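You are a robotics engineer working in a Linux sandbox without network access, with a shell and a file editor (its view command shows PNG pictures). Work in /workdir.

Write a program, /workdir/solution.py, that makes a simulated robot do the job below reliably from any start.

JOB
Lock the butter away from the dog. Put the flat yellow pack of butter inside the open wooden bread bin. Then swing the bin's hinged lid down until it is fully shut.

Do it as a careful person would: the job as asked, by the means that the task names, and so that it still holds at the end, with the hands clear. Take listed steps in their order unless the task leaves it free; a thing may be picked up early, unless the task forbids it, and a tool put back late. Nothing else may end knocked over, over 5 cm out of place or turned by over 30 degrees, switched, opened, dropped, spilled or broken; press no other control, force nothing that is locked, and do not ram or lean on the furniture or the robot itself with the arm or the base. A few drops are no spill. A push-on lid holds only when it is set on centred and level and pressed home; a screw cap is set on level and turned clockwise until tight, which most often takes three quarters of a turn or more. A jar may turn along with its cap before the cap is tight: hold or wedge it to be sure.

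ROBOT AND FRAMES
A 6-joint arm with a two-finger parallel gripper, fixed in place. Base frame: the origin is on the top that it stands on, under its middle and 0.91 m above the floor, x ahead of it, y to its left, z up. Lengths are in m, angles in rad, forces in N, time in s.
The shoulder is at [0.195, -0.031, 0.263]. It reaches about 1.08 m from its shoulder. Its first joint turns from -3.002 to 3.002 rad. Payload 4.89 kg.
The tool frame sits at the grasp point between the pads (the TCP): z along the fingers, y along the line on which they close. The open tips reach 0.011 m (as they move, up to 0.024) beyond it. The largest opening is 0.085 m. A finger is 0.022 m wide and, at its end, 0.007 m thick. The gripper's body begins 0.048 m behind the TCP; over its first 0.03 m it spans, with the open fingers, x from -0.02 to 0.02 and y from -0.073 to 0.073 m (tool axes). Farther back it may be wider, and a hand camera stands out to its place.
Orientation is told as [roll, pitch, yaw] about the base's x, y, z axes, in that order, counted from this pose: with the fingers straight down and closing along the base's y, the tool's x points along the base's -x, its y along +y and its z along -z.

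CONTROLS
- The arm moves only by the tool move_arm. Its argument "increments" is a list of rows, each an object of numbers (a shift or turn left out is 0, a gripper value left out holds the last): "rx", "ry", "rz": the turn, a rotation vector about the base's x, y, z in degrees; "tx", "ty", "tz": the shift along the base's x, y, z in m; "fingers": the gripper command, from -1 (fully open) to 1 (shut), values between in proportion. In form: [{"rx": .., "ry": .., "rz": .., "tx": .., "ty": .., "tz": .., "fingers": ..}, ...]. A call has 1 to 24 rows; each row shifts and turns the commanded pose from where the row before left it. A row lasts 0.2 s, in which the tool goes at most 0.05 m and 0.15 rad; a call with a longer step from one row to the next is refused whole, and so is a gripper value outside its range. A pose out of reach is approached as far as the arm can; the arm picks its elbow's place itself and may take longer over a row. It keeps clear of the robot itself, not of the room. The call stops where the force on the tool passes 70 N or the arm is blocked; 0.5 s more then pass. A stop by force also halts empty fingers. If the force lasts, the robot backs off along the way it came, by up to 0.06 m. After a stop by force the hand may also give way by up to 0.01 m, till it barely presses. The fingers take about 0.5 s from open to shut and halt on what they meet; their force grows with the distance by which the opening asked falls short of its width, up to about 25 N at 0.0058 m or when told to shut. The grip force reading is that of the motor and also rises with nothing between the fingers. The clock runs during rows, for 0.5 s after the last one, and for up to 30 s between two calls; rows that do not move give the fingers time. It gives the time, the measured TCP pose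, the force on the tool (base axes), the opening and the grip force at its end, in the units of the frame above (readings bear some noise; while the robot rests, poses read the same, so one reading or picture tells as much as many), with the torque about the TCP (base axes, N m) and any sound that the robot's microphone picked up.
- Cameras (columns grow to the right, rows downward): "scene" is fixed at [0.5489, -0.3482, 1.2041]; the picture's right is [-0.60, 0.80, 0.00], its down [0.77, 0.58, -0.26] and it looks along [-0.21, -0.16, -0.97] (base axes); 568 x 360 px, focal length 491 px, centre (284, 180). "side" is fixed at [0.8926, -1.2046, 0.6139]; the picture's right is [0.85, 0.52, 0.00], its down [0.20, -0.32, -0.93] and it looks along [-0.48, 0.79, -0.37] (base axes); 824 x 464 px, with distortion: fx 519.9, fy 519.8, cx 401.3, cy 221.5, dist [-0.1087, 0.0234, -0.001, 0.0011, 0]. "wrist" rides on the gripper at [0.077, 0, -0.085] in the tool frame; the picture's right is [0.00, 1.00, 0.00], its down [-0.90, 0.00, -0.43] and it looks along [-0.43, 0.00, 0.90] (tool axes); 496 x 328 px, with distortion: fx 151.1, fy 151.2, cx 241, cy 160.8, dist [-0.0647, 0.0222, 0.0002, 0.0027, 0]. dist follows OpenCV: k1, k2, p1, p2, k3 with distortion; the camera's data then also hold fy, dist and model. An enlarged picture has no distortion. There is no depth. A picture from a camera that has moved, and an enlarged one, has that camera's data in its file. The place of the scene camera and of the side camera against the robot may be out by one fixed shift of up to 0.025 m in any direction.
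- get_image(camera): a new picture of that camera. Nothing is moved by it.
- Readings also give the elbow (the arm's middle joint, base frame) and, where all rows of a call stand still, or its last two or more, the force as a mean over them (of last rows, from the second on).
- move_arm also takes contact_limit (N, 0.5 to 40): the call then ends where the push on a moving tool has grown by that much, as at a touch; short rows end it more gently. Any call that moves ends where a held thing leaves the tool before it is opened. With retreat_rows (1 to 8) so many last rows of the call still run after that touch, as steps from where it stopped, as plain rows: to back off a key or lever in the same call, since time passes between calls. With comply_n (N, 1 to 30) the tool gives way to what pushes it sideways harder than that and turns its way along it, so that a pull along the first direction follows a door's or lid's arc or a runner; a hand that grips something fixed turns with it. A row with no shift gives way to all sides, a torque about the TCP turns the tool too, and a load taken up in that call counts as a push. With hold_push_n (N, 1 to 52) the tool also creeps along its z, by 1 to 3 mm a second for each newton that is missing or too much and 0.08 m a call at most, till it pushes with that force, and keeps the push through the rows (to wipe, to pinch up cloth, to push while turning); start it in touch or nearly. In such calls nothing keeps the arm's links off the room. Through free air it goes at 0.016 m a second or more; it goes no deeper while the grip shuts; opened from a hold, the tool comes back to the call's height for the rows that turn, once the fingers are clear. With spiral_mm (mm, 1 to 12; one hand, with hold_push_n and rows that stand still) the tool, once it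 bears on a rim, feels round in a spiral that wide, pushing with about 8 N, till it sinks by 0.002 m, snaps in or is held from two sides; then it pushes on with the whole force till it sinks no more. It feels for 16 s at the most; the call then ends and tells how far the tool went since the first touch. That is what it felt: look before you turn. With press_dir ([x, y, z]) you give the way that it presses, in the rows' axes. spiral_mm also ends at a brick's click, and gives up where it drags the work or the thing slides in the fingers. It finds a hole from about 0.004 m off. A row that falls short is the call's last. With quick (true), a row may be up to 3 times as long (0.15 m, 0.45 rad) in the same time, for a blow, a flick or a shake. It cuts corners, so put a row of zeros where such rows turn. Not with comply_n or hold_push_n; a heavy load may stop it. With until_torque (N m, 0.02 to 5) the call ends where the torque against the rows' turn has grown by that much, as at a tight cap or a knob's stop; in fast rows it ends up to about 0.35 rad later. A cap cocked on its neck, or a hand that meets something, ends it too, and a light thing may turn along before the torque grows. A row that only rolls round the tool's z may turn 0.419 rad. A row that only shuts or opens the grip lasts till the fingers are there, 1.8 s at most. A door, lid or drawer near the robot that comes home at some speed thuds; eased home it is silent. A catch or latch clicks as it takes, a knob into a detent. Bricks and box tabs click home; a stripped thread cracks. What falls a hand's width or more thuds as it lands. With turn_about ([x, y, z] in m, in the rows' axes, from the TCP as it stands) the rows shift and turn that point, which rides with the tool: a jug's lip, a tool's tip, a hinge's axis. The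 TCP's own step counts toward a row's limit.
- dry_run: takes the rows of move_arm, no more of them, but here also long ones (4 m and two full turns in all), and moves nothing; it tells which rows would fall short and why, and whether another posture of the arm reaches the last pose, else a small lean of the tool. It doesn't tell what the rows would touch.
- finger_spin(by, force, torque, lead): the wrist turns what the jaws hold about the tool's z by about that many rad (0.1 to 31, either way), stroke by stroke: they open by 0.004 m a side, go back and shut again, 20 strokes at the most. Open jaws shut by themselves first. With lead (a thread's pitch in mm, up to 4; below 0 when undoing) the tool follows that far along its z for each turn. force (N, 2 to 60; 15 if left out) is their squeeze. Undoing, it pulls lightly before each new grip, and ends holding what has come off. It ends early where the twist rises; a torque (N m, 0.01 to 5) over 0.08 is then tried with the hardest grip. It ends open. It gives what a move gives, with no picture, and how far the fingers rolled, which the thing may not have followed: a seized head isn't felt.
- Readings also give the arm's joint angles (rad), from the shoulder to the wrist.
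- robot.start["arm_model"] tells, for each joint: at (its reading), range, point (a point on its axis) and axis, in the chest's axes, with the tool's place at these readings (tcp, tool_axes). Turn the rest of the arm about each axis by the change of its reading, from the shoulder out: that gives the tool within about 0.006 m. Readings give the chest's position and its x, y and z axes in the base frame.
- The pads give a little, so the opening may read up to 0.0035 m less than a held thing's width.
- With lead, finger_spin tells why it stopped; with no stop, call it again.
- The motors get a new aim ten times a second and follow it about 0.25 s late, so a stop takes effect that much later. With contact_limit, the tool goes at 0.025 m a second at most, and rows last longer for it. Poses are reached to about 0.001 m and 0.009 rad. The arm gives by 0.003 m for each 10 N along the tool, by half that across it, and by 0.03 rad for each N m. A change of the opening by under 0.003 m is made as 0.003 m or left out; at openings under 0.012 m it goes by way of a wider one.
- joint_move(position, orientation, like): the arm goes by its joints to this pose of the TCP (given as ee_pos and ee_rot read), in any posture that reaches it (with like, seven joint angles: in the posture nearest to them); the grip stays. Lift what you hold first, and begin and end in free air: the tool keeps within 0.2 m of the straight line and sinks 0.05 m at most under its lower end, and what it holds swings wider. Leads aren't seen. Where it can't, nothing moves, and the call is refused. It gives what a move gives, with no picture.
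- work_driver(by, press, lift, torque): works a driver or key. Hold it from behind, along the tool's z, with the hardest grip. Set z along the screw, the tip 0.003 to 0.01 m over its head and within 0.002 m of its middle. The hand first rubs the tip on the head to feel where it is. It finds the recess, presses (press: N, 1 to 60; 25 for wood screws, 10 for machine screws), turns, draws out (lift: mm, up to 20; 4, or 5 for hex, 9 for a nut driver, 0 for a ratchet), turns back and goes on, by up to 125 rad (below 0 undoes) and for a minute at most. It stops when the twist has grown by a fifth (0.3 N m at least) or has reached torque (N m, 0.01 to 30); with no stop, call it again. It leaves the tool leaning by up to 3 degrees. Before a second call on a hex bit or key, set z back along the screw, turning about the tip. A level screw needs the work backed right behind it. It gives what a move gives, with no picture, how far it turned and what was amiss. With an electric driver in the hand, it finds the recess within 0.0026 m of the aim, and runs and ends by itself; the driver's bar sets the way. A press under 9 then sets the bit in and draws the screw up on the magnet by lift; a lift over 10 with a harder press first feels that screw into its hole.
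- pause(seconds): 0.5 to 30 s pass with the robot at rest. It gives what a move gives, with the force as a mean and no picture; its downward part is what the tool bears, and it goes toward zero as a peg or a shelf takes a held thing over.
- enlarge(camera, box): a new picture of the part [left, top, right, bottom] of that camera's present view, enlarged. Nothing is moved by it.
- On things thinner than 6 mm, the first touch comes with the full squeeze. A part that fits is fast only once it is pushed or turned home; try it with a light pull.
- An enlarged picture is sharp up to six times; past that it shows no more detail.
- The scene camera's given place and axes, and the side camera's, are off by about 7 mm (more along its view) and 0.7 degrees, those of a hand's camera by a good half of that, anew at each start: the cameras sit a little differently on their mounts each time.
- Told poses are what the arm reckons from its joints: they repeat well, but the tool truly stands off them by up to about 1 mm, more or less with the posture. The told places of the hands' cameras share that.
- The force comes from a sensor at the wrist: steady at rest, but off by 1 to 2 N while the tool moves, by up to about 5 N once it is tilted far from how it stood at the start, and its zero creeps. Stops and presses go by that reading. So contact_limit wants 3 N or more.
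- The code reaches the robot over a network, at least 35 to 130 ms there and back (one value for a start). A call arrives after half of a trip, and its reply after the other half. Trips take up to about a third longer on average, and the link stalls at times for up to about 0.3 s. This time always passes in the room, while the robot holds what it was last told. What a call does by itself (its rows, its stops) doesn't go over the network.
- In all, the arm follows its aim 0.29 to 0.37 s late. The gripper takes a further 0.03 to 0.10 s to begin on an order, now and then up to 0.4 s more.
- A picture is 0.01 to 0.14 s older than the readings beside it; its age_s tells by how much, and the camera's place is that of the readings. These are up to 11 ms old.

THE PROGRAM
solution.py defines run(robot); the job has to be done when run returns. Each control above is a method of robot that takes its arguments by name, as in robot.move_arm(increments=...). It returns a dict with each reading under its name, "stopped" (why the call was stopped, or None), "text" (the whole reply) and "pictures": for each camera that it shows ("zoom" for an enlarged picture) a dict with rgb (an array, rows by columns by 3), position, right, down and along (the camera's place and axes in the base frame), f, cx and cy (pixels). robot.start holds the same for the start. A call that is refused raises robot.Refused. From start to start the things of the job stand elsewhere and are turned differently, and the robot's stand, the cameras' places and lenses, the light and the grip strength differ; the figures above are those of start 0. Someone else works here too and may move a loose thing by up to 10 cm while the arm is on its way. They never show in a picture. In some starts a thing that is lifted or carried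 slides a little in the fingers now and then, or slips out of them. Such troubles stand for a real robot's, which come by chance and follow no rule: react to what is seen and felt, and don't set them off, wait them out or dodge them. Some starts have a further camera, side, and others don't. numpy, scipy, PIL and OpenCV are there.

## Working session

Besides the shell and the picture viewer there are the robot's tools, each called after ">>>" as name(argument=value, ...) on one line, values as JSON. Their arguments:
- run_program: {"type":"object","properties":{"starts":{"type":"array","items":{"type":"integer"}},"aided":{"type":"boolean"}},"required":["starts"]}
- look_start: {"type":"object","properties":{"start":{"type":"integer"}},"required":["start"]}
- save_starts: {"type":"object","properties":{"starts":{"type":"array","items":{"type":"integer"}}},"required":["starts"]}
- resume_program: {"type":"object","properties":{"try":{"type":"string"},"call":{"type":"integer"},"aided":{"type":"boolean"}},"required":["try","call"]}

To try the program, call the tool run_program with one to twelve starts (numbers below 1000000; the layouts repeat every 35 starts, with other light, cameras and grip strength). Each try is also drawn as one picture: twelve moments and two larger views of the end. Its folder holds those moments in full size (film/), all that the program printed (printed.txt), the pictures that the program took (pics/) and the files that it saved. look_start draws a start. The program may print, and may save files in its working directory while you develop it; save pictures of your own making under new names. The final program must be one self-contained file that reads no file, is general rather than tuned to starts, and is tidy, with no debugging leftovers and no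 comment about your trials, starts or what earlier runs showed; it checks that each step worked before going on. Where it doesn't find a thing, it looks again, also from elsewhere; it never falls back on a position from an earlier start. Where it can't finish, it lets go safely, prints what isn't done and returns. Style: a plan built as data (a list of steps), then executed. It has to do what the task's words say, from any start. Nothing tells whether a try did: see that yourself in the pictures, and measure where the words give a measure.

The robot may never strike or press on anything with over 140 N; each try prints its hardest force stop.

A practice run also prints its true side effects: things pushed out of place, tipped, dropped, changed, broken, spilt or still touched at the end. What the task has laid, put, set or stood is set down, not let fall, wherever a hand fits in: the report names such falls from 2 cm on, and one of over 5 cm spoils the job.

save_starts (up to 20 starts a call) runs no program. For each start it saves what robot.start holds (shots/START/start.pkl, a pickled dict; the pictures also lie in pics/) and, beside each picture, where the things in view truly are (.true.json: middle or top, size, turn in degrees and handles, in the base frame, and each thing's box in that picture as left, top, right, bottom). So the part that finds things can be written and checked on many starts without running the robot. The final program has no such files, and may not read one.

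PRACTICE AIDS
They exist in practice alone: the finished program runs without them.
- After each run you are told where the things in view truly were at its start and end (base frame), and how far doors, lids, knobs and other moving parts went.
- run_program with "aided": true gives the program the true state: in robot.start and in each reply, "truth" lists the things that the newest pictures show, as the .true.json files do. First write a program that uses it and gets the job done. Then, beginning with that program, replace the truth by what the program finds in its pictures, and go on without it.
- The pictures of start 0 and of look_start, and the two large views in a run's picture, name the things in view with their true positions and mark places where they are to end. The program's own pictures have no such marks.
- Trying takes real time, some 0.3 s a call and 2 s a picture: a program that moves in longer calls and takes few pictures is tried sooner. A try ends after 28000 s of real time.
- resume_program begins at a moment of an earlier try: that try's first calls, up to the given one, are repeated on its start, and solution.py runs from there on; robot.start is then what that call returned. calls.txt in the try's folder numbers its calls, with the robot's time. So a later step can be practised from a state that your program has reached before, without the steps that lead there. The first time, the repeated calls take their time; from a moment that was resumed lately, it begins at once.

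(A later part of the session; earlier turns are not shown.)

>>> run_program(starts=[5004,5013,5025,5010,5006,5017,5019,5021,5028,5032,5035,5037])

```text
start 5004: the program ran to its end; ended at 149 s after 100 calls; force stops 0; side effects: none; picture: runs/041_start5004/film.png
truly, at the start (base frame, m): salted butter box middle [0.281, 0.153, 0.023], turned -53.0 degrees; bread bin inside top [0.643, 0.629, 0.012], turned 45.0 degrees; bread bin lid middle [0.584, 0.689, 0.253], turned to 80.0 degrees (shut 0.0, open 88.0)
truly, at the end (base frame, m): salted butter box middle [0.631, 0.623, 0.047], turned -135.0 degrees; bread bin lid middle [0.645, 0.628, 0.138], turned to -0.0 degrees (shut 0.0, open 88.0); spray trigger middle [0.311, 0.65, 0.213], turned to -0.0 degrees (shut 0.0, open 22.0); lavender stalk middle [0.233, 0.732, 0.314], turned 44.0 degrees; succulent tray middle [0.324, 0.798, 0.239], turned 45.0 degrees; red ribbon bow middle [0.22, 0.678, 0.235], turned 45.0 degrees; kitchen spray bottle middle [0.334, 0.674, 0.134], turned 45.0 degrees; bread bin middle [0.643, 0.629, 0.065], turned 45.0 degrees; slice of bread middle [0.591, 0.576, 0.019]; white brush pot middle [0.212, 0.75, 0.263], turned 45.0 degrees; plant food dropper bottle middle [0.354, 0.877, 0.265], turned 45.0 degrees; short lavender stalk middle [0.195, 0.753, 0.297], turned 45.0 degrees; black paint brush middle [0.201, 0.766, 0.301], turned 42.0 degrees; white ginger jar middle [0.236, 0.841, 0.293], turned 45.0 degrees; soap plunger middle [0.548, 0.894, 0.151], slid to -0.0 (shut 0.0, open 0.014)
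truly, parts that move: bread bin lid turns from 0 (shut) to 88 (open) degrees: 80 at the start, -0 to 80 on the way, -0 at the end; spray trigger turns from 0 (shut) to 22 (open) degrees: -0 at the start, -0 to -0 on the way, -0 at the end; extractor wall switch turns from -9 (shut) to 9 (open) degrees: -9 at the start, -9 to -9 on the way, -9 at the end; left cupboard right door turns from 0 (shut) to 100 (open) degrees: 0 at the start, 0 to 0 on the way, 0 at the end; soap plunger slides from 0 (shut) to 14 (open) mm: -0 at the start, -0 to -0 on the way, -0 at the end; window top drawer slides from 0 (shut) to 420 (open) mm: 0 at the start, 0 to 0 on the way, 0 at the end; window second drawer slides from 0 (shut) to 420 (open) mm: 0 at the start, 0 to 0 on the way, 0 at the end
Could not lift the pack: stopped in row 4: the held thing left the tool.
Could not lift the pack: stopped in row 4: the held thing left the tool.
Done: the butter is in the bread bin and the lid is shut.

start 5013: the program ran to its end; ended at 116 s after 69 calls; force stops 0; side effects: none; picture: runs/041_start5013/film.png
truly, at the start (base frame, m): salted butter box middle [0.304, 0.153, 0.023], turned -110.0 degrees; bread bin inside top [0.608, 0.594, 0.012], turned 45.0 degrees; bread bin lid middle [0.548, 0.654, 0.253], turned to 80.0 degrees (shut 0.0, open 88.0)
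truly, at the end (base frame, m): salted butter box middle [0.604, 0.587, 0.047], turned -135.0 degrees; bread bin inside top [0.608, 0.594, 0.012], turned 45.0 degrees; bread bin lid middle [0.609, 0.593, 0.138], turned to -0.0 degrees (shut 0.0, open 88.0); spray trigger middle [0.275, 0.615, 0.213], turned to -0.0 degrees (shut 0.0, open 22.0); lavender stalk middle [0.198, 0.697, 0.314], turned 44.0 degrees; succulent tray middle [0.288, 0.762, 0.239], turned 45.0 degrees; red ribbon bow middle [0.185, 0.643, 0.235], turned 45.0 degrees; kitchen spray bottle middle [0.299, 0.639, 0.134], turned 45.0 degrees; bread bin middle [0.608, 0.594, 0.065], turned 45.0 degrees; slice of bread middle [0.556, 0.54, 0.019]; white brush pot middle [0.177, 0.714, 0.263], turned 45.0 degrees; plant food dropper bottle middle [0.318, 0.841, 0.265], turned 45.0 degrees; short lavender stalk middle [0.159, 0.718, 0.297], turned 45.0 degrees; black paint brush middle [0.166, 0.731, 0.301], turned 42.0 degrees; white ginger jar middle [0.201, 0.806, 0.293], turned 45.0 degrees
truly, parts that move: bread bin lid turns from 0 (shut) to 88 (open) degrees: 80 at the start, -0 to 80 on the way, -0 at the end; spray trigger turns from 0 (shut) to 22 (open) degrees: -0 at the start, -0 to -0 on the way, -0 at the end; soap plunger slides from 0 (shut) to 14 (open) mm: -0 at the start, -0 to -0 on the way, -0 at the end
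Done: the butter is in the bread bin and the lid is shut.

start 5025: the program ran to its end; ended at 124 s after 73 calls; force stops 0; side effects: none; picture: runs/041_start5025/film.png
truly, at the start (base frame, m): salted butter box middle [0.388, -0.028, 0.023], turned -173.0 degrees; bread bin inside top [0.95, 0.04, 0.012], turned 0.0 degrees; bread bin lid middle [0.95, 0.125, 0.253], turned to 80.0 degrees (shut 0.0, open 88.0)
truly, at the end (base frame, m): salted butter box middle [0.943, 0.038, 0.047], turned -180.0 degrees; bread bin inside top [0.95, 0.04, 0.012], turned 0.0 degrees; bread bin lid middle [0.95, 0.038, 0.138], turned to -0.0 degrees (shut 0.0, open 88.0); spray trigger middle [0.73, 0.29, 0.213], turned to -0.0 degrees (shut 0.0, open 22.0); lavender stalk middle [0.732, 0.403, 0.314], turned -1.0 degrees; succulent tray middle [0.843, 0.385, 0.239], turned 0.0 degrees; red ribbon bow middle [0.685, 0.374, 0.235], turned 0.0 degrees; kitchen spray bottle middle [0.763, 0.29, 0.134], turned 0.0 degrees; bread bin middle [0.95, 0.04, 0.065], turned 0.0 degrees; slice of bread middle [0.875, 0.039, 0.019]; plant food dropper bottle middle [0.92, 0.42, 0.265], turned 0.0 degrees; white brush pot middle [0.73, 0.43, 0.263], turned 0.0 degrees; short lavender stalk middle [0.72, 0.445, 0.297], turned 0.0 degrees; black paint brush middle [0.734, 0.449, 0.301], turned -3.0 degrees; white ginger jar middle [0.812, 0.478, 0.293], turned 0.0 degrees; soap plunger middle [1.07, 0.295, 0.151], slid to -0.0 (shut 0.0, open 0.014)
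truly, parts that move: bread bin lid turns from 0 (shut) to 88 (open) degrees: 80 at the start, -0 to 80 on the way, -0 at the end; spray trigger turns from 0 (shut) to 22 (open) degrees: -0 at the start, -0 to -0 on the way, -0 at the end; soap plunger slides from 0 (shut) to 14 (open) mm: -0 at the start, -0 to -0 on the way, -0 at the end; extractor wall switch turns from -9 (shut) to 9 (open) degrees: -9 at the start, -9 to -9 on the way, -9 at the end; back door socket right switch turns from -9 (shut) to 9 (open) degrees: -9 at the start, -9 to -9 on the way, -9 at the end; window top drawer slides from 0 (shut) to 420 (open) mm: 0 at the start, 0 to 0 on the way, 0 at the end
Done: the butter is in the bread bin and the lid is shut.

start 5010: the program ran to its end; ended at 79 s after 42 calls; force stops 0; side effects: none; picture: runs/041_start5010/film.png
truly, at the start (base frame, m): salted butter box middle [0.223, -0.511, 0.023], turned -177.0 degrees; bread bin inside top [0.63, -0.643, 0.012], turned -45.0 degrees; bread bin lid middle [0.689, -0.583, 0.253], turned to 80.0 degrees (shut 0.0, open 88.0); lavender stalk middle [0.732, -0.233, 0.314], turned -46.0 degrees; short lavender stalk middle [0.753, -0.194, 0.297], turned -45.0 degrees; red ribbon bow middle [0.678, -0.22, 0.235], turned -45.0 degrees; black paint brush middle [0.766, -0.201, 0.301], turned -48.0 degrees; spray trigger middle [0.65, -0.311, 0.213], turned to -0.0 degrees (shut 0.0, open 22.0); white brush pot middle [0.75, -0.212, 0.263], turned -45.0 degrees; white ginger jar middle [0.842, -0.236, 0.293], turned -45.0 degrees; succulent tray middle [0.798, -0.324, 0.239], turned -45.0 degrees; kitchen spray bottle middle [0.674, -0.334, 0.134], turned -45.0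 degrees; plant food dropper bottle middle [0.877, -0.353, 0.265], turned -45.0 degrees
truly, at the end (base frame, m): salted butter box middle [0.63, -0.633, 0.047], turned 135.0 degrees; bread bin inside top [0.63, -0.643, 0.012], turned -45.0 degrees; bread bin lid middle [0.628, -0.644, 0.138], turned to -0.0 degrees (shut 0.0, open 88.0); spray trigger middle [0.65, -0.311, 0.213], turned to -0.0 degrees (shut 0.0, open 22.0); lavender stalk middle [0.732, -0.233, 0.314], turned -46.0 degrees; succulent tray middle [0.798, -0.324, 0.239], turned -45.0 degrees; red ribbon bow middle [0.678, -0.22, 0.235], turned -45.0 degrees; kitchen spray bottle middle [0.674, -0.334, 0.134], turned -45.0 degrees; bread bin middle [0.63, -0.643, 0.065], turned -45.0 degrees; slice of bread middle [0.576, -0.591, 0.019]; plant food dropper bottle middle [0.877, -0.353, 0.265], turned -45.0 degrees; white brush pot middle [0.75, -0.212, 0.263], turned -45.0 degrees; short lavender stalk middle [0.753, -0.194, 0.297], turned -45.0 degrees; black paint brush middle [0.766, -0.201, 0.301], turned -48.0 degrees; white ginger jar middle [0.842, -0.236, 0.293], turned -45.0 degrees; soap plunger middle [0.894, -0.548, 0.151], slid to -0.0 (shut 0.0, open 0.014)
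truly, parts that move: bread bin lid turns from 0 (shut) to 88 (open) degrees: 80 at the start, -0 to 80 on the way, -0 at the end; spray trigger turns from 0 (shut) to 22 (open) degrees: -0 at the start, -0 to -0 on the way, -0 at the end; soap plunger slides from 0 (shut) to 14 (open) mm: -0 at the start, -0 to -0 on the way, -0 at the end; left cupboard right door turns from 0 (shut) to 100 (open) degrees: 0 at the start, 0 to 0 on the way, 0 at the end; window top drawer slides from 0 (shut) to 420 (open) mm: 0 at the start, 0 to 0 on the way, 0 at the end; window second drawer slides from 0 (shut) to 420 (open) mm: 0 at the start, 0 to 0 on the way, 0 at the end
Done: the butter is in the bread bin and the lid is shut.

start 5006: the program ran to its end; ended at 80 s after 48 calls; force stops 0; side effects: none; picture: runs/041_start5006/film.png
truly, at the start (base frame, m): salted butter box middle [0.299, -0.48, 0.023], turned -8.0 degrees; bread bin inside top [0.629, -0.643, 0.012], turned -45.0 degrees; bread bin lid middle [0.689, -0.584, 0.253], turned to 80.0 degrees (shut 0.0, open 88.0)
truly, at the end (base frame, m): salted butter box middle [0.623, -0.635, 0.047], turned -45.0 degrees; bread bin inside top [0.629, -0.643, 0.012], turned -45.0 degrees; bread bin lid middle [0.628, -0.645, 0.138], turned to -0.0 degrees (shut 0.0, open 88.0); spray trigger middle [0.65, -0.311, 0.213], turned to -0.0 degrees (shut 0.0, open 22.0); lavender stalk middle [0.732, -0.233, 0.314], turned -46.0 degrees; succulent tray middle [0.798, -0.324, 0.239], turned -45.0 degrees; red ribbon bow middle [0.678, -0.22, 0.235], turned -45.0 degrees; kitchen spray bottle middle [0.674, -0.334, 0.134], turned -45.0 degrees; bread bin middle [0.629, -0.643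, 0.065], turned -45.0 degrees; slice of bread middle [0.576, -0.591, 0.018]; white brush pot middle [0.75, -0.212, 0.263], turned -45.0 degrees; plant food dropper bottle middle [0.877, -0.354, 0.265], turned -45.0 degrees; short lavender stalk middle [0.753, -0.195, 0.297], turned -45.0 degrees; black paint brush middle [0.766, -0.201, 0.301], turned -48.0 degrees; white ginger jar middle [0.841, -0.236, 0.293], turned -45.0 degrees; soap plunger middle [0.894, -0.548, 0.151], slid to -0.0 (shut 0.0, open 0.014)
truly, parts that move: bread bin lid turns from 0 (shut) to 88 (open) degrees: 80 at the start, -0 to 80 on the way, -0 at the end; spray trigger turns from 0 (shut) to 22 (open) degrees: -0 at the start, -0 to -0 on the way, -0 at the end; soap plunger slides from 0 (shut) to 14 (open) mm: -0 at the start, -0 to -0 on the way, -0 at the end; left cupboard right door turns from 0 (shut) to 100 (open) degrees: 0 at the start, 0 to 0 on the way, 0 at the end; window top drawer slides from 0 (shut) to 420 (open) mm: 0 at the start, 0 to 0 on the way, 0 at the end; window second drawer slides from 0 (shut) to 420 (open) mm: 0 at the start, 0 to 0 on the way, 0 at the end
Done: the butter is in the bread bin and the lid is shut.

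start 5017: the program ran to its end; ended at 79 s after 42 calls; force stops 0; side effects: none; picture: runs/041_start5017/film.png
truly, at the start (base frame, m): salted butter box middle [0.421, -0.638, 0.023], turned 8.0 degrees; bread bin inside top [0.665, -0.608, 0.012], turned -45.0 degrees; bread bin lid middle [0.725, -0.548, 0.253], turned to 80.0 degrees (shut 0.0, open 88.0); lavender stalk middle [0.768, -0.197, 0.314], turned -46.0 degrees; extractor wall switch middle [0.425, 0.113, 0.174], turned to -9.0 degrees (shut -9.0, open 9.0); short lavender stalk middle [0.788, -0.159, 0.297], turned -45.0 degrees; red ribbon bow middle [0.714, -0.184, 0.235], turned -45.0 degrees; black paint brush middle [0.802, -0.166, 0.301], turned -48.0 degrees; white brush pot middle [0.785, -0.176, 0.263], turned -45.0 degrees; spray trigger middle [0.686, -0.275, 0.213], turned to -0.0 degrees (shut 0.0, open 22.0)
truly, at the end (base frame, m): salted butter box middle [0.658, -0.596, 0.047], turned -44.0 degrees; bread bin lid middle [0.664, -0.609, 0.138], turned to -0.0 degrees (shut 0.0, open 88.0); spray trigger middle [0.686, -0.275, 0.213], turned to -0.0 degrees (shut 0.0, open 22.0); lavender stalk middle [0.768, -0.197, 0.314], turned -46.0 degrees; succulent tray middle [0.833, -0.288, 0.239], turned -45.0 degrees; red ribbon bow middle [0.714, -0.184, 0.235], turned -45.0 degrees; kitchen spray bottle middle [0.709, -0.299, 0.134], turned -45.0 degrees; bread bin middle [0.665, -0.608, 0.065], turned -45.0 degrees; slice of bread middle [0.611, -0.556, 0.019]; white brush pot middle [0.785, -0.176, 0.263], turned -45.0 degrees; plant food dropper bottle middle [0.912, -0.318, 0.265], turned -45.0 degrees; short lavender stalk middle [0.788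, -0.159, 0.297], turned -45.0 degrees; black paint brush middle [0.802, -0.166, 0.301], turned -48.0 degrees; white ginger jar middle [0.877, -0.2, 0.293], turned -45.0 degrees
truly, parts that move: bread bin lid turns from 0 (shut) to 88 (open) degrees: 80 at the start, -0 to 80 on the way, -0 at the end; extractor wall switch turns from -9 (shut) to 9 (open) degrees: -9 at the start, -9 to -9 on the way, -9 at the end; spray trigger turns from 0 (shut) to 22 (open) degrees: -0 at the start, -0 to -0 on the way, -0 at the end; soap plunger slides from 0 (shut) to 14 (open) mm: -0 at the start, -0 to -0 on the way, -0 at the end; window top drawer slides from 0 (shut) to 420 (open) mm: 0 at the start, 0 to 0 on the way, 0 at the end; window second drawer slides from 0 (shut) to 420 (open) mm: 0 at the start, 0 to 0 on the way, 0 at the end
Done: the butter is in the bread bin and the lid is shut.

start 5019: the program ran to its end; ended at 83 s after 45 calls; force stops 0; side effects: none; picture: runs/041_start5019/film.png
truly, at the start (base frame, m): salted butter box middle [0.247, -0.477, 0.023], turned 161.0 degrees; bread bin inside top [0.665, -0.679, 0.012], turned -45.0 degrees; bread bin lid middle [0.725, -0.619, 0.253], turned to 80.0 degrees (shut 0.0, open 88.0)
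truly, at the end (base frame, m): salted butter box middle [0.658, -0.672, 0.047], turned 135.0 degrees; bread bin inside top [0.665, -0.679, 0.012], turned -45.0 degrees; bread bin lid middle [0.664, -0.68, 0.138], turned to -0.0 degrees (shut 0.0, open 88.0); spray trigger middle [0.686, -0.346, 0.213], turned to -0.0 degrees (shut 0.0, open 22.0); lavender stalk middle [0.768, -0.268, 0.314], turned -46.0 degrees; succulent tray middle [0.833, -0.359, 0.239], turned -45.0 degrees; red ribbon bow middle [0.714, -0.255, 0.235], turned -45.0 degrees; kitchen spray bottle middle [0.709, -0.37, 0.134], turned -45.0 degrees; bread bin middle [0.665, -0.679, 0.065], turned -45.0 degrees; slice of bread middle [0.611, -0.626, 0.019]; white brush pot middle [0.785, -0.247, 0.263], turned -45.0 degrees; plant food dropper bottle middle [0.912, -0.389, 0.265], turned -45.0 degrees; short lavender stalk middle [0.788, -0.23, 0.297], turned -45.0 degrees; black paint brush middle [0.802, -0.236, 0.301], turned -48.0 degrees; white ginger jar middle [0.877, -0.271, 0.293], turned -45.0 degrees
truly, parts that move: bread bin lid turns from 0 (shut) to 88 (open) degrees: 80 at the start, -0 to 80 on the way, -0 at the end; spray trigger turns from 0 (shut) to 22 (open) degrees: -0 at the start, -0 to -0 on the way, -0 at the end; left cupboard right door turns from 0 (shut) to 100 (open) degrees: 0 at the start, 0 to 0 on the way, 0 at the end; soap plunger slides from 0 (shut) to 14 (open) mm: -0 at the start, -0 to -0 on the way, -0 at the end
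Done: the butter is in the bread bin and the lid is shut.

start 5021: the program ran to its end; ended at 79 s after 45 calls; force stops 0; side effects: none; picture: runs/041_start5021/film.png
truly, at the start (base frame, m): salted butter box middle [0.318, -0.243, 0.023], turned 69.0 degrees; bread bin inside top [0.63, -0.643, 0.012], turned -45.0 degrees; bread bin lid middle [0.689, -0.583, 0.253], turned to 80.0 degrees (shut 0.0, open 88.0); spray trigger middle [0.65, -0.311, 0.213], turned to -0.0 degrees (shut 0.0, open 22.0); lavender stalk middle [0.732, -0.233, 0.314], turned -46.0 degrees; red ribbon bow middle [0.678, -0.22, 0.235], turned -45.0 degrees
truly, at the end (base frame, m): salted butter box middle [0.624, -0.634, 0.047], turned 135.0 degrees; bread bin lid middle [0.628, -0.644, 0.138], turned to -0.0 degrees (shut 0.0, open 88.0); spray trigger middle [0.65, -0.311, 0.213], turned to -0.0 degrees (shut 0.0, open 22.0); lavender stalk middle [0.732, -0.233, 0.314], turned -46.0 degrees; succulent tray middle [0.798, -0.324, 0.239], turned -45.0 degrees; red ribbon bow middle [0.678, -0.22, 0.235], turned -45.0 degrees; kitchen spray bottle middle [0.674, -0.334, 0.134], turned -45.0 degrees; bread bin middle [0.63, -0.643, 0.065], turned -45.0 degrees; slice of bread middle [0.576, -0.591, 0.019]; white brush pot middle [0.75, -0.212, 0.263], turned -45.0 degrees; plant food dropper bottle middle [0.877, -0.353, 0.265], turned -45.0 degrees; short lavender stalk middle [0.753, -0.194, 0.297], turned -45.0 degrees; black paint brush middle [0.766, -0.201, 0.301], turned -48.0 degrees; white ginger jar middle [0.842, -0.236, 0.293], turned -45.0 degrees
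truly, parts that move: bread bin lid turns from 0 (shut) to 88 (open) degrees: 80 at the start, -0 to 80 on the way, -0 at the end; spray trigger turns from 0 (shut) to 22 (open) degrees: -0 at the start, -0 to -0 on the way, -0 at the end; extractor wall switch turns from -9 (shut) to 9 (open) degrees: -9 at the start, -9 to -9 on the way, -9 at the end; soap plunger slides from 0 (shut) to 14 (open) mm: -0 at the start, -0 to -0 on the way, -0 at the end; window top drawer slides from 0 (shut) to 420 (open) mm: 0 at the start, 0 to 0 on the way, 0 at the end; window second drawer slides from 0 (shut) to 420 (open) mm: 0 at the start, 0 to 0 on the way, 0 at the end
Done: the butter is in the bread bin and the lid is shut.

start 5028: the program ran to its end; ended at 143 s after 88 calls; force stops 0; side effects: none; picture: runs/041_start5028/film.png
truly, at the start (base frame, m): salted butter box middle [0.207, -0.421, 0.023], turned 168.0 degrees; bread bin inside top [0.629, -0.643, 0.012], turned -45.0 degrees; bread bin lid middle [0.689, -0.584, 0.253], turned to 80.0 degrees (shut 0.0, open 88.0); lavender stalk middle [0.732, -0.233, 0.314], turned -46.0 degrees; short lavender stalk middle [0.753, -0.195, 0.297], turned -45.0 degrees; red ribbon bow middle [0.678, -0.22, 0.235], turned -45.0 degrees; black paint brush middle [0.766, -0.201, 0.301], turned -48.0 degrees; extractor wall switch middle [0.39, 0.077, 0.174], turned to -9.0 degrees (shut -9.0, open 9.0); white brush pot middle [0.75, -0.212, 0.263], turned -45.0 degrees; spray trigger middle [0.65, -0.311, 0.213], turned to -0.0 degrees (shut 0.0, open 22.0)
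truly, at the end (base frame, m): salted butter box middle [0.621, -0.633, 0.047], turned -45.0 degrees; bread bin inside top [0.629, -0.643, 0.012], turned -45.0 degrees; bread bin lid middle [0.628, -0.645, 0.138], turned to -0.0 degrees (shut 0.0, open 88.0); spray trigger middle [0.65, -0.311, 0.213], turned to -0.0 degrees (shut 0.0, open 22.0); lavender stalk middle [0.732, -0.233, 0.314], turned -46.0 degrees; succulent tray middle [0.798, -0.324, 0.239], turned -45.0 degrees; red ribbon bow middle [0.678, -0.22, 0.235], turned -45.0 degrees; kitchen spray bottle middle [0.674, -0.334, 0.134], turned -45.0 degrees; bread bin middle [0.629, -0.643, 0.065], turned -45.0 degrees; slice of bread middle [0.576, -0.591, 0.019]; white brush pot middle [0.75, -0.212, 0.263], turned -45.0 degrees; plant food dropper bottle middle [0.877, -0.354, 0.265], turned -45.0 degrees; short lavender stalk middle [0.753, -0.195, 0.297], turned -45.0 degrees; black paint brush middle [0.766, -0.201, 0.301], turned -48.0 degrees; white ginger jar middle [0.841, -0.236, 0.293], turned -45.0 degrees
truly, parts that move: bread bin lid turns from 0 (shut) to 88 (open) degrees: 80 at the start, -0 to 80 on the way, -0 at the end; extractor wall switch turns from -9 (shut) to 9 (open) degrees: -9 at the start, -9 to -9 on the way, -9 at the end; spray trigger turns from 0 (shut) to 22 (open) degrees: -0 at the start, -0 to -0 on the way, -0 at the end; left cupboard right door turns from 0 (shut) to 100 (open) degrees: 0 at the start, 0 to 0 on the way, 0 at the end; soap plunger slides from 0 (shut) to 14 (open) mm: -0 at the start, -0 to -0 on the way, -0 at the end
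Could not carry the pack to the bin: stopped in row 6: the held thing left the tool.
Could not lay the pack into the bin: stopped in row 7: the held thing left the tool.
Done: the butter is in the bread bin and the lid is shut.

start 5032: the program ran to its end; ended at 141 s after 99 calls; force stops 0; side effects: none; picture: runs/041_start5032/film.png
truly, at the start (base frame, m): salted butter box middle [0.377, -0.258, 0.023], turned 117.0 degrees; bread bin inside top [0.665, -0.608, 0.012], turned -45.0 degrees; bread bin lid middle [0.725, -0.548, 0.253], turned to 80.0 degrees (shut 0.0, open 88.0)
truly, at the end (base frame, m): salted butter box middle [0.659, -0.604, 0.047], turned 134.0 degrees; bread bin inside top [0.665, -0.608, 0.012], turned -45.0 degrees; bread bin lid middle [0.664, -0.609, 0.138], turned to -0.0 degrees (shut 0.0, open 88.0); spray trigger middle [0.686, -0.275, 0.213], turned to -0.0 degrees (shut 0.0, open 22.0); lavender stalk middle [0.768, -0.197, 0.314], turned -46.0 degrees; succulent tray middle [0.833, -0.288, 0.239], turned -45.0 degrees; red ribbon bow middle [0.714, -0.184, 0.235], turned -45.0 degrees; kitchen spray bottle middle [0.709, -0.299, 0.134], turned -45.0 degrees; bread bin middle [0.665, -0.608, 0.065], turned -45.0 degrees; slice of bread middle [0.611, -0.556, 0.018]; white brush pot middle [0.785, -0.176, 0.263], turned -45.0 degrees; plant food dropper bottle middle [0.912, -0.318, 0.265], turned -45.0 degrees; short lavender stalk middle [0.788, -0.159, 0.297], turned -45.0 degrees; black paint brush middle [0.802, -0.166, 0.301], turned -48.0 degrees; white ginger jar middle [0.877, -0.2, 0.293], turned -45.0 degrees; soap plunger middle [0.93, -0.513, 0.151], slid to -0.0 (shut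 0.0, open 0.014)
truly, parts that move: bread bin lid turns from 0 (shut) to 88 (open) degrees: 80 at the start, -0 to 80 on the way, -0 at the end; spray trigger turns from 0 (shut) to 22 (open) degrees: -0 at the start, -0 to -0 on the way, -0 at the end; extractor wall switch turns from -9 (shut) to 9 (open) degrees: -9 at the start, -9 to -9 on the way, -9 at the end; soap plunger slides from 0 (shut) to 14 (open) mm: -0 at the start, -0 to -0 on the way, -0 at the end
Could not lift the pack: stopped in row 4: the held thing left the tool.
Could not carry the pack to the bin: stopped in row 6: the held thing left the tool.
Could not carry the pack to the bin: stopped in row 10: the held thing left the tool.
Done: the butter is in the bread bin and the lid is shut.

start 5035: the program ran to its end; ended at 81 s after 46 calls; force stops 0; side effects: none; picture: runs/041_start5035/film.png
truly, at the start (base frame, m): salted butter box middle [0.298, -0.482, 0.023], turned -141.0 degrees; bread bin inside top [0.665, -0.679, 0.012], turned -45.0 degrees; bread bin lid middle [0.724, -0.619, 0.253], turned to 80.0 degrees (shut 0.0, open 88.0)
truly, at the end (base frame, m): salted butter box middle [0.664, -0.67, 0.047], turned 135.0 degrees; bread bin lid middle [0.663, -0.68, 0.138], turned to -0.0 degrees (shut 0.0, open 88.0); spray trigger middle [0.686, -0.346, 0.213], turned to -0.0 degrees (shut 0.0, open 22.0); lavender stalk middle [0.768, -0.268, 0.314], turned -46.0 degrees; succulent tray middle [0.833, -0.359, 0.239], turned -45.0 degrees; red ribbon bow middle [0.713, -0.255, 0.235], turned -45.0 degrees; kitchen spray bottle middle [0.709, -0.37, 0.134], turned -45.0 degrees; bread bin middle [0.665, -0.679, 0.065], turned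 -45.0 degrees; slice of bread middle [0.611, -0.627, 0.019]; white brush pot middle [0.785, -0.247, 0.263], turned -45.0 degrees; plant food dropper bottle middle [0.912, -0.389, 0.265], turned -45.0 degrees; short lavender stalk middle [0.788, -0.23, 0.297], turned -45.0 degrees; black paint brush middle [0.801, -0.237, 0.301], turned -48.0 degrees; white ginger jar middle [0.877, -0.272, 0.293], turned -45.0 degrees
truly, parts that move: bread bin lid turns from 0 (shut) to 88 (open) degrees: 80 at the start, -0 to 80 on the way, -0 at the end; soap plunger slides from 0 (shut) to 14 (open) mm: -0 at the start, -0 to -0 on the way, -0 at the end; spray trigger turns from 0 (shut) to 22 (open) degrees: -0 at the start, -0 to -0 on the way, -0 at the end; left cupboard right door turns from 0 (shut) to 100 (open) degrees: 0 at the start, 0 to 0 on the way, 0 at the end; window top drawer slides from 0 (shut) to 420 (open) mm: 0 at the start, 0 to 0 on the way, 0 at the end; window second drawer slides from 0 (shut) to 420 (open) mm: 0 at the start, 0 to 0 on the way, 0 at the end
Done: the butter is in the bread bin and the lid is shut.

start 5037: the program ran to its end; ended at 104 s after 68 calls; force stops 0; side effects: none; picture: runs/041_start5037/film.png
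truly, at the start (base frame, m): salted butter box middle [0.267, -0.504, 0.023], turned 172.0 degrees; bread bin inside top [0.594, -0.608, 0.012], turned -45.0 degrees; bread bin lid middle [0.654, -0.548, 0.253], turned to 80.0 degrees (shut 0.0, open 88.0); extractor wall switch middle [0.355, 0.113, 0.174], turned to -9.0 degrees (shut -9.0, open 9.0); red ribbon bow middle [0.643, -0.184, 0.235], turned -45.0 degrees; lavender stalk middle [0.697, -0.197, 0.314], turned -46.0 degrees; short lavender stalk middle [0.718, -0.159, 0.297], turned -45.0 degrees; back door socket right switch middle [0.23, 0.237, 0.199], turned to -9.0 degrees (shut -9.0, open 9.0); black paint brush middle [0.731, -0.166, 0.301], turned -48.0 degrees; back door socket left switch middle [0.217, 0.25, 0.199], turned to -9.0 degrees (shut -9.0, open 9.0); white brush pot middle [0.714, -0.176, 0.263], turned -45.0 degrees; spray trigger middle [0.615, -0.275, 0.213], turned to -0.0 degrees (shut 0.0, open 22.0); pink measuring cup middle [0.46, -0.106, 0.024], turned -45.0 degrees; garden notebook middle [0.313, 0.005, 0.004], turned -37.0 degrees
truly, at the end (base frame, m): salted butter box middle [0.583, -0.599, 0.047], turned 135.0 degrees; bread bin inside top [0.594, -0.608, 0.012], turned -45.0 degrees; bread bin lid middle [0.593, -0.609, 0.138], turned to -0.0 degrees (shut 0.0, open 88.0); spray trigger middle [0.615, -0.275, 0.213], turned to -0.0 degrees (shut 0.0, open 22.0); lavender stalk middle [0.697, -0.197, 0.314], turned -46.0 degrees; succulent tray middle [0.762, -0.288, 0.239], turned -45.0 degrees; red ribbon bow middle [0.643, -0.184, 0.235], turned -45.0 degrees; kitchen spray bottle middle [0.639, -0.299, 0.134], turned -45.0 degrees; bread bin middle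 [0.594, -0.608, 0.065], turned -45.0 degrees; slice of bread middle [0.541, -0.556, 0.019]; white brush pot middle [0.714, -0.176, 0.263], turned -45.0 degrees; plant food dropper bottle middle [0.842, -0.318, 0.265], turned -45.0 degrees; short lavender stalk middle [0.718, -0.159, 0.297], turned -45.0 degrees; black paint brush middle [0.731, -0.166, 0.301], turned -48.0 degrees; white ginger jar middle [0.806, -0.2, 0.293], turned -45.0 degrees
truly, parts that move: bread bin lid turns from 0 (shut) to 88 (open) degrees: 80 at the start, -0 to 80 on the way, -0 at the end; extractor wall switch turns from -9 (shut) to 9 (open) degrees: -9 at the start, -9 to -9 on the way, -9 at the end; back door socket right switch turns from -9 (shut) to 9 (open) degrees: -9 at the start, -9 to -9 on the way, -9 at the end; back door socket left switch turns from -9 (shut) to 9 (open) degrees: -9 at the start, -9 to -9 on the way, -9 at the end; spray trigger turns from 0 (shut) to 22 (open) degrees: -0 at the start, -0 to -0 on the way, -0 at the end; window top drawer slides from 0 (shut) to 420 (open) mm: 0 at the start, 0 to 0 on the way, 0 at the end; left cupboard right door turns from 0 (shut) to 100 (open) degrees: 0 at the start, 0 to 0 on the way, 0 at the end; soap plunger slides from 0 (shut) to 14 (open) mm: -0 at the start, -0 to -0 on the way, -0 at the end
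Could not carry the pack to the bin: stopped in row 6: the held thing left the tool.
Done: the butter is in the bread bin and the lid is shut.
```

View /workdir/runs/041_start5028/film.png

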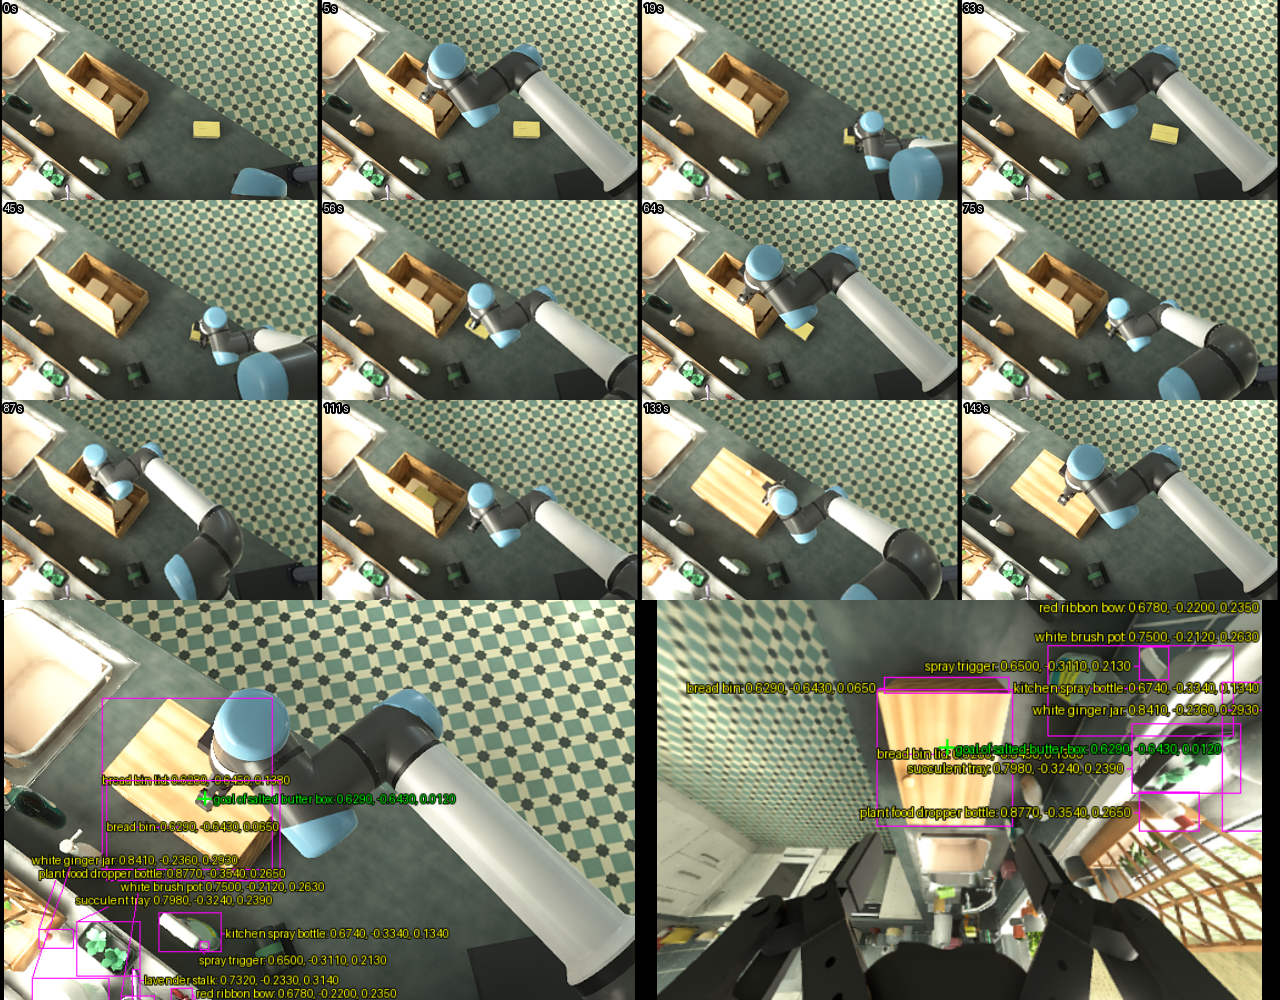

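```bash
cd /workdir; sed -n 1,100p runs/041_start5028/calls.txt | cut -c1-150 | sed -n '20,70p'
```

```text
20 22.8 s get_image
21 24.9 s move_arm
22 26.1 s pause
23 27.3 s move_arm
24 29.3 s move_arm
25 32.4 s move_arm
26 32.5 s get_image
27 32.9 s get_image
28 35.9 s move_arm
29 36.0 s get_image
30 36.2 s dry_run
31 39.3 s move_arm
32 39.4 s get_image
33 39.7 s dry_run
34 39.8 s dry_run
35 41.3 s move_arm
36 44.9 s move_arm
37 46.5 s move_arm
38 46.7 s get_image
39 48.4 s move_arm
40 48.5 s get_image
41 51.2 s move_arm
42 51.3 s get_image
43 53.5 s move_arm
44 56.4 s move_arm
45 57.5 s pause
46 58.8 s move_arm
47 60.6 s move_arm
48 63.0 s move_arm
49 63.2 s get_image
50 63.7 s get_image
51 66.0 s move_arm
52 66.2 s get_image
53 66.4 s dry_run
54 69.4 s move_arm
55 69.6 s get_image
56 69.8 s dry_run
57 70.0 s dry_run
58 71.4 s move_arm
59 75.1 s move_arm
60 76.7 s move_arm
61 76.8 s get_image
62 78.5 s move_arm
63 78.7 s get_image
64 80.7 s move_arm
65 80.9 s get_image
66 83.6 s move_arm
67 83.7 s get_image
68 86.8 s move_arm
69 90.3 s move_arm
70 91.4 s pause
```

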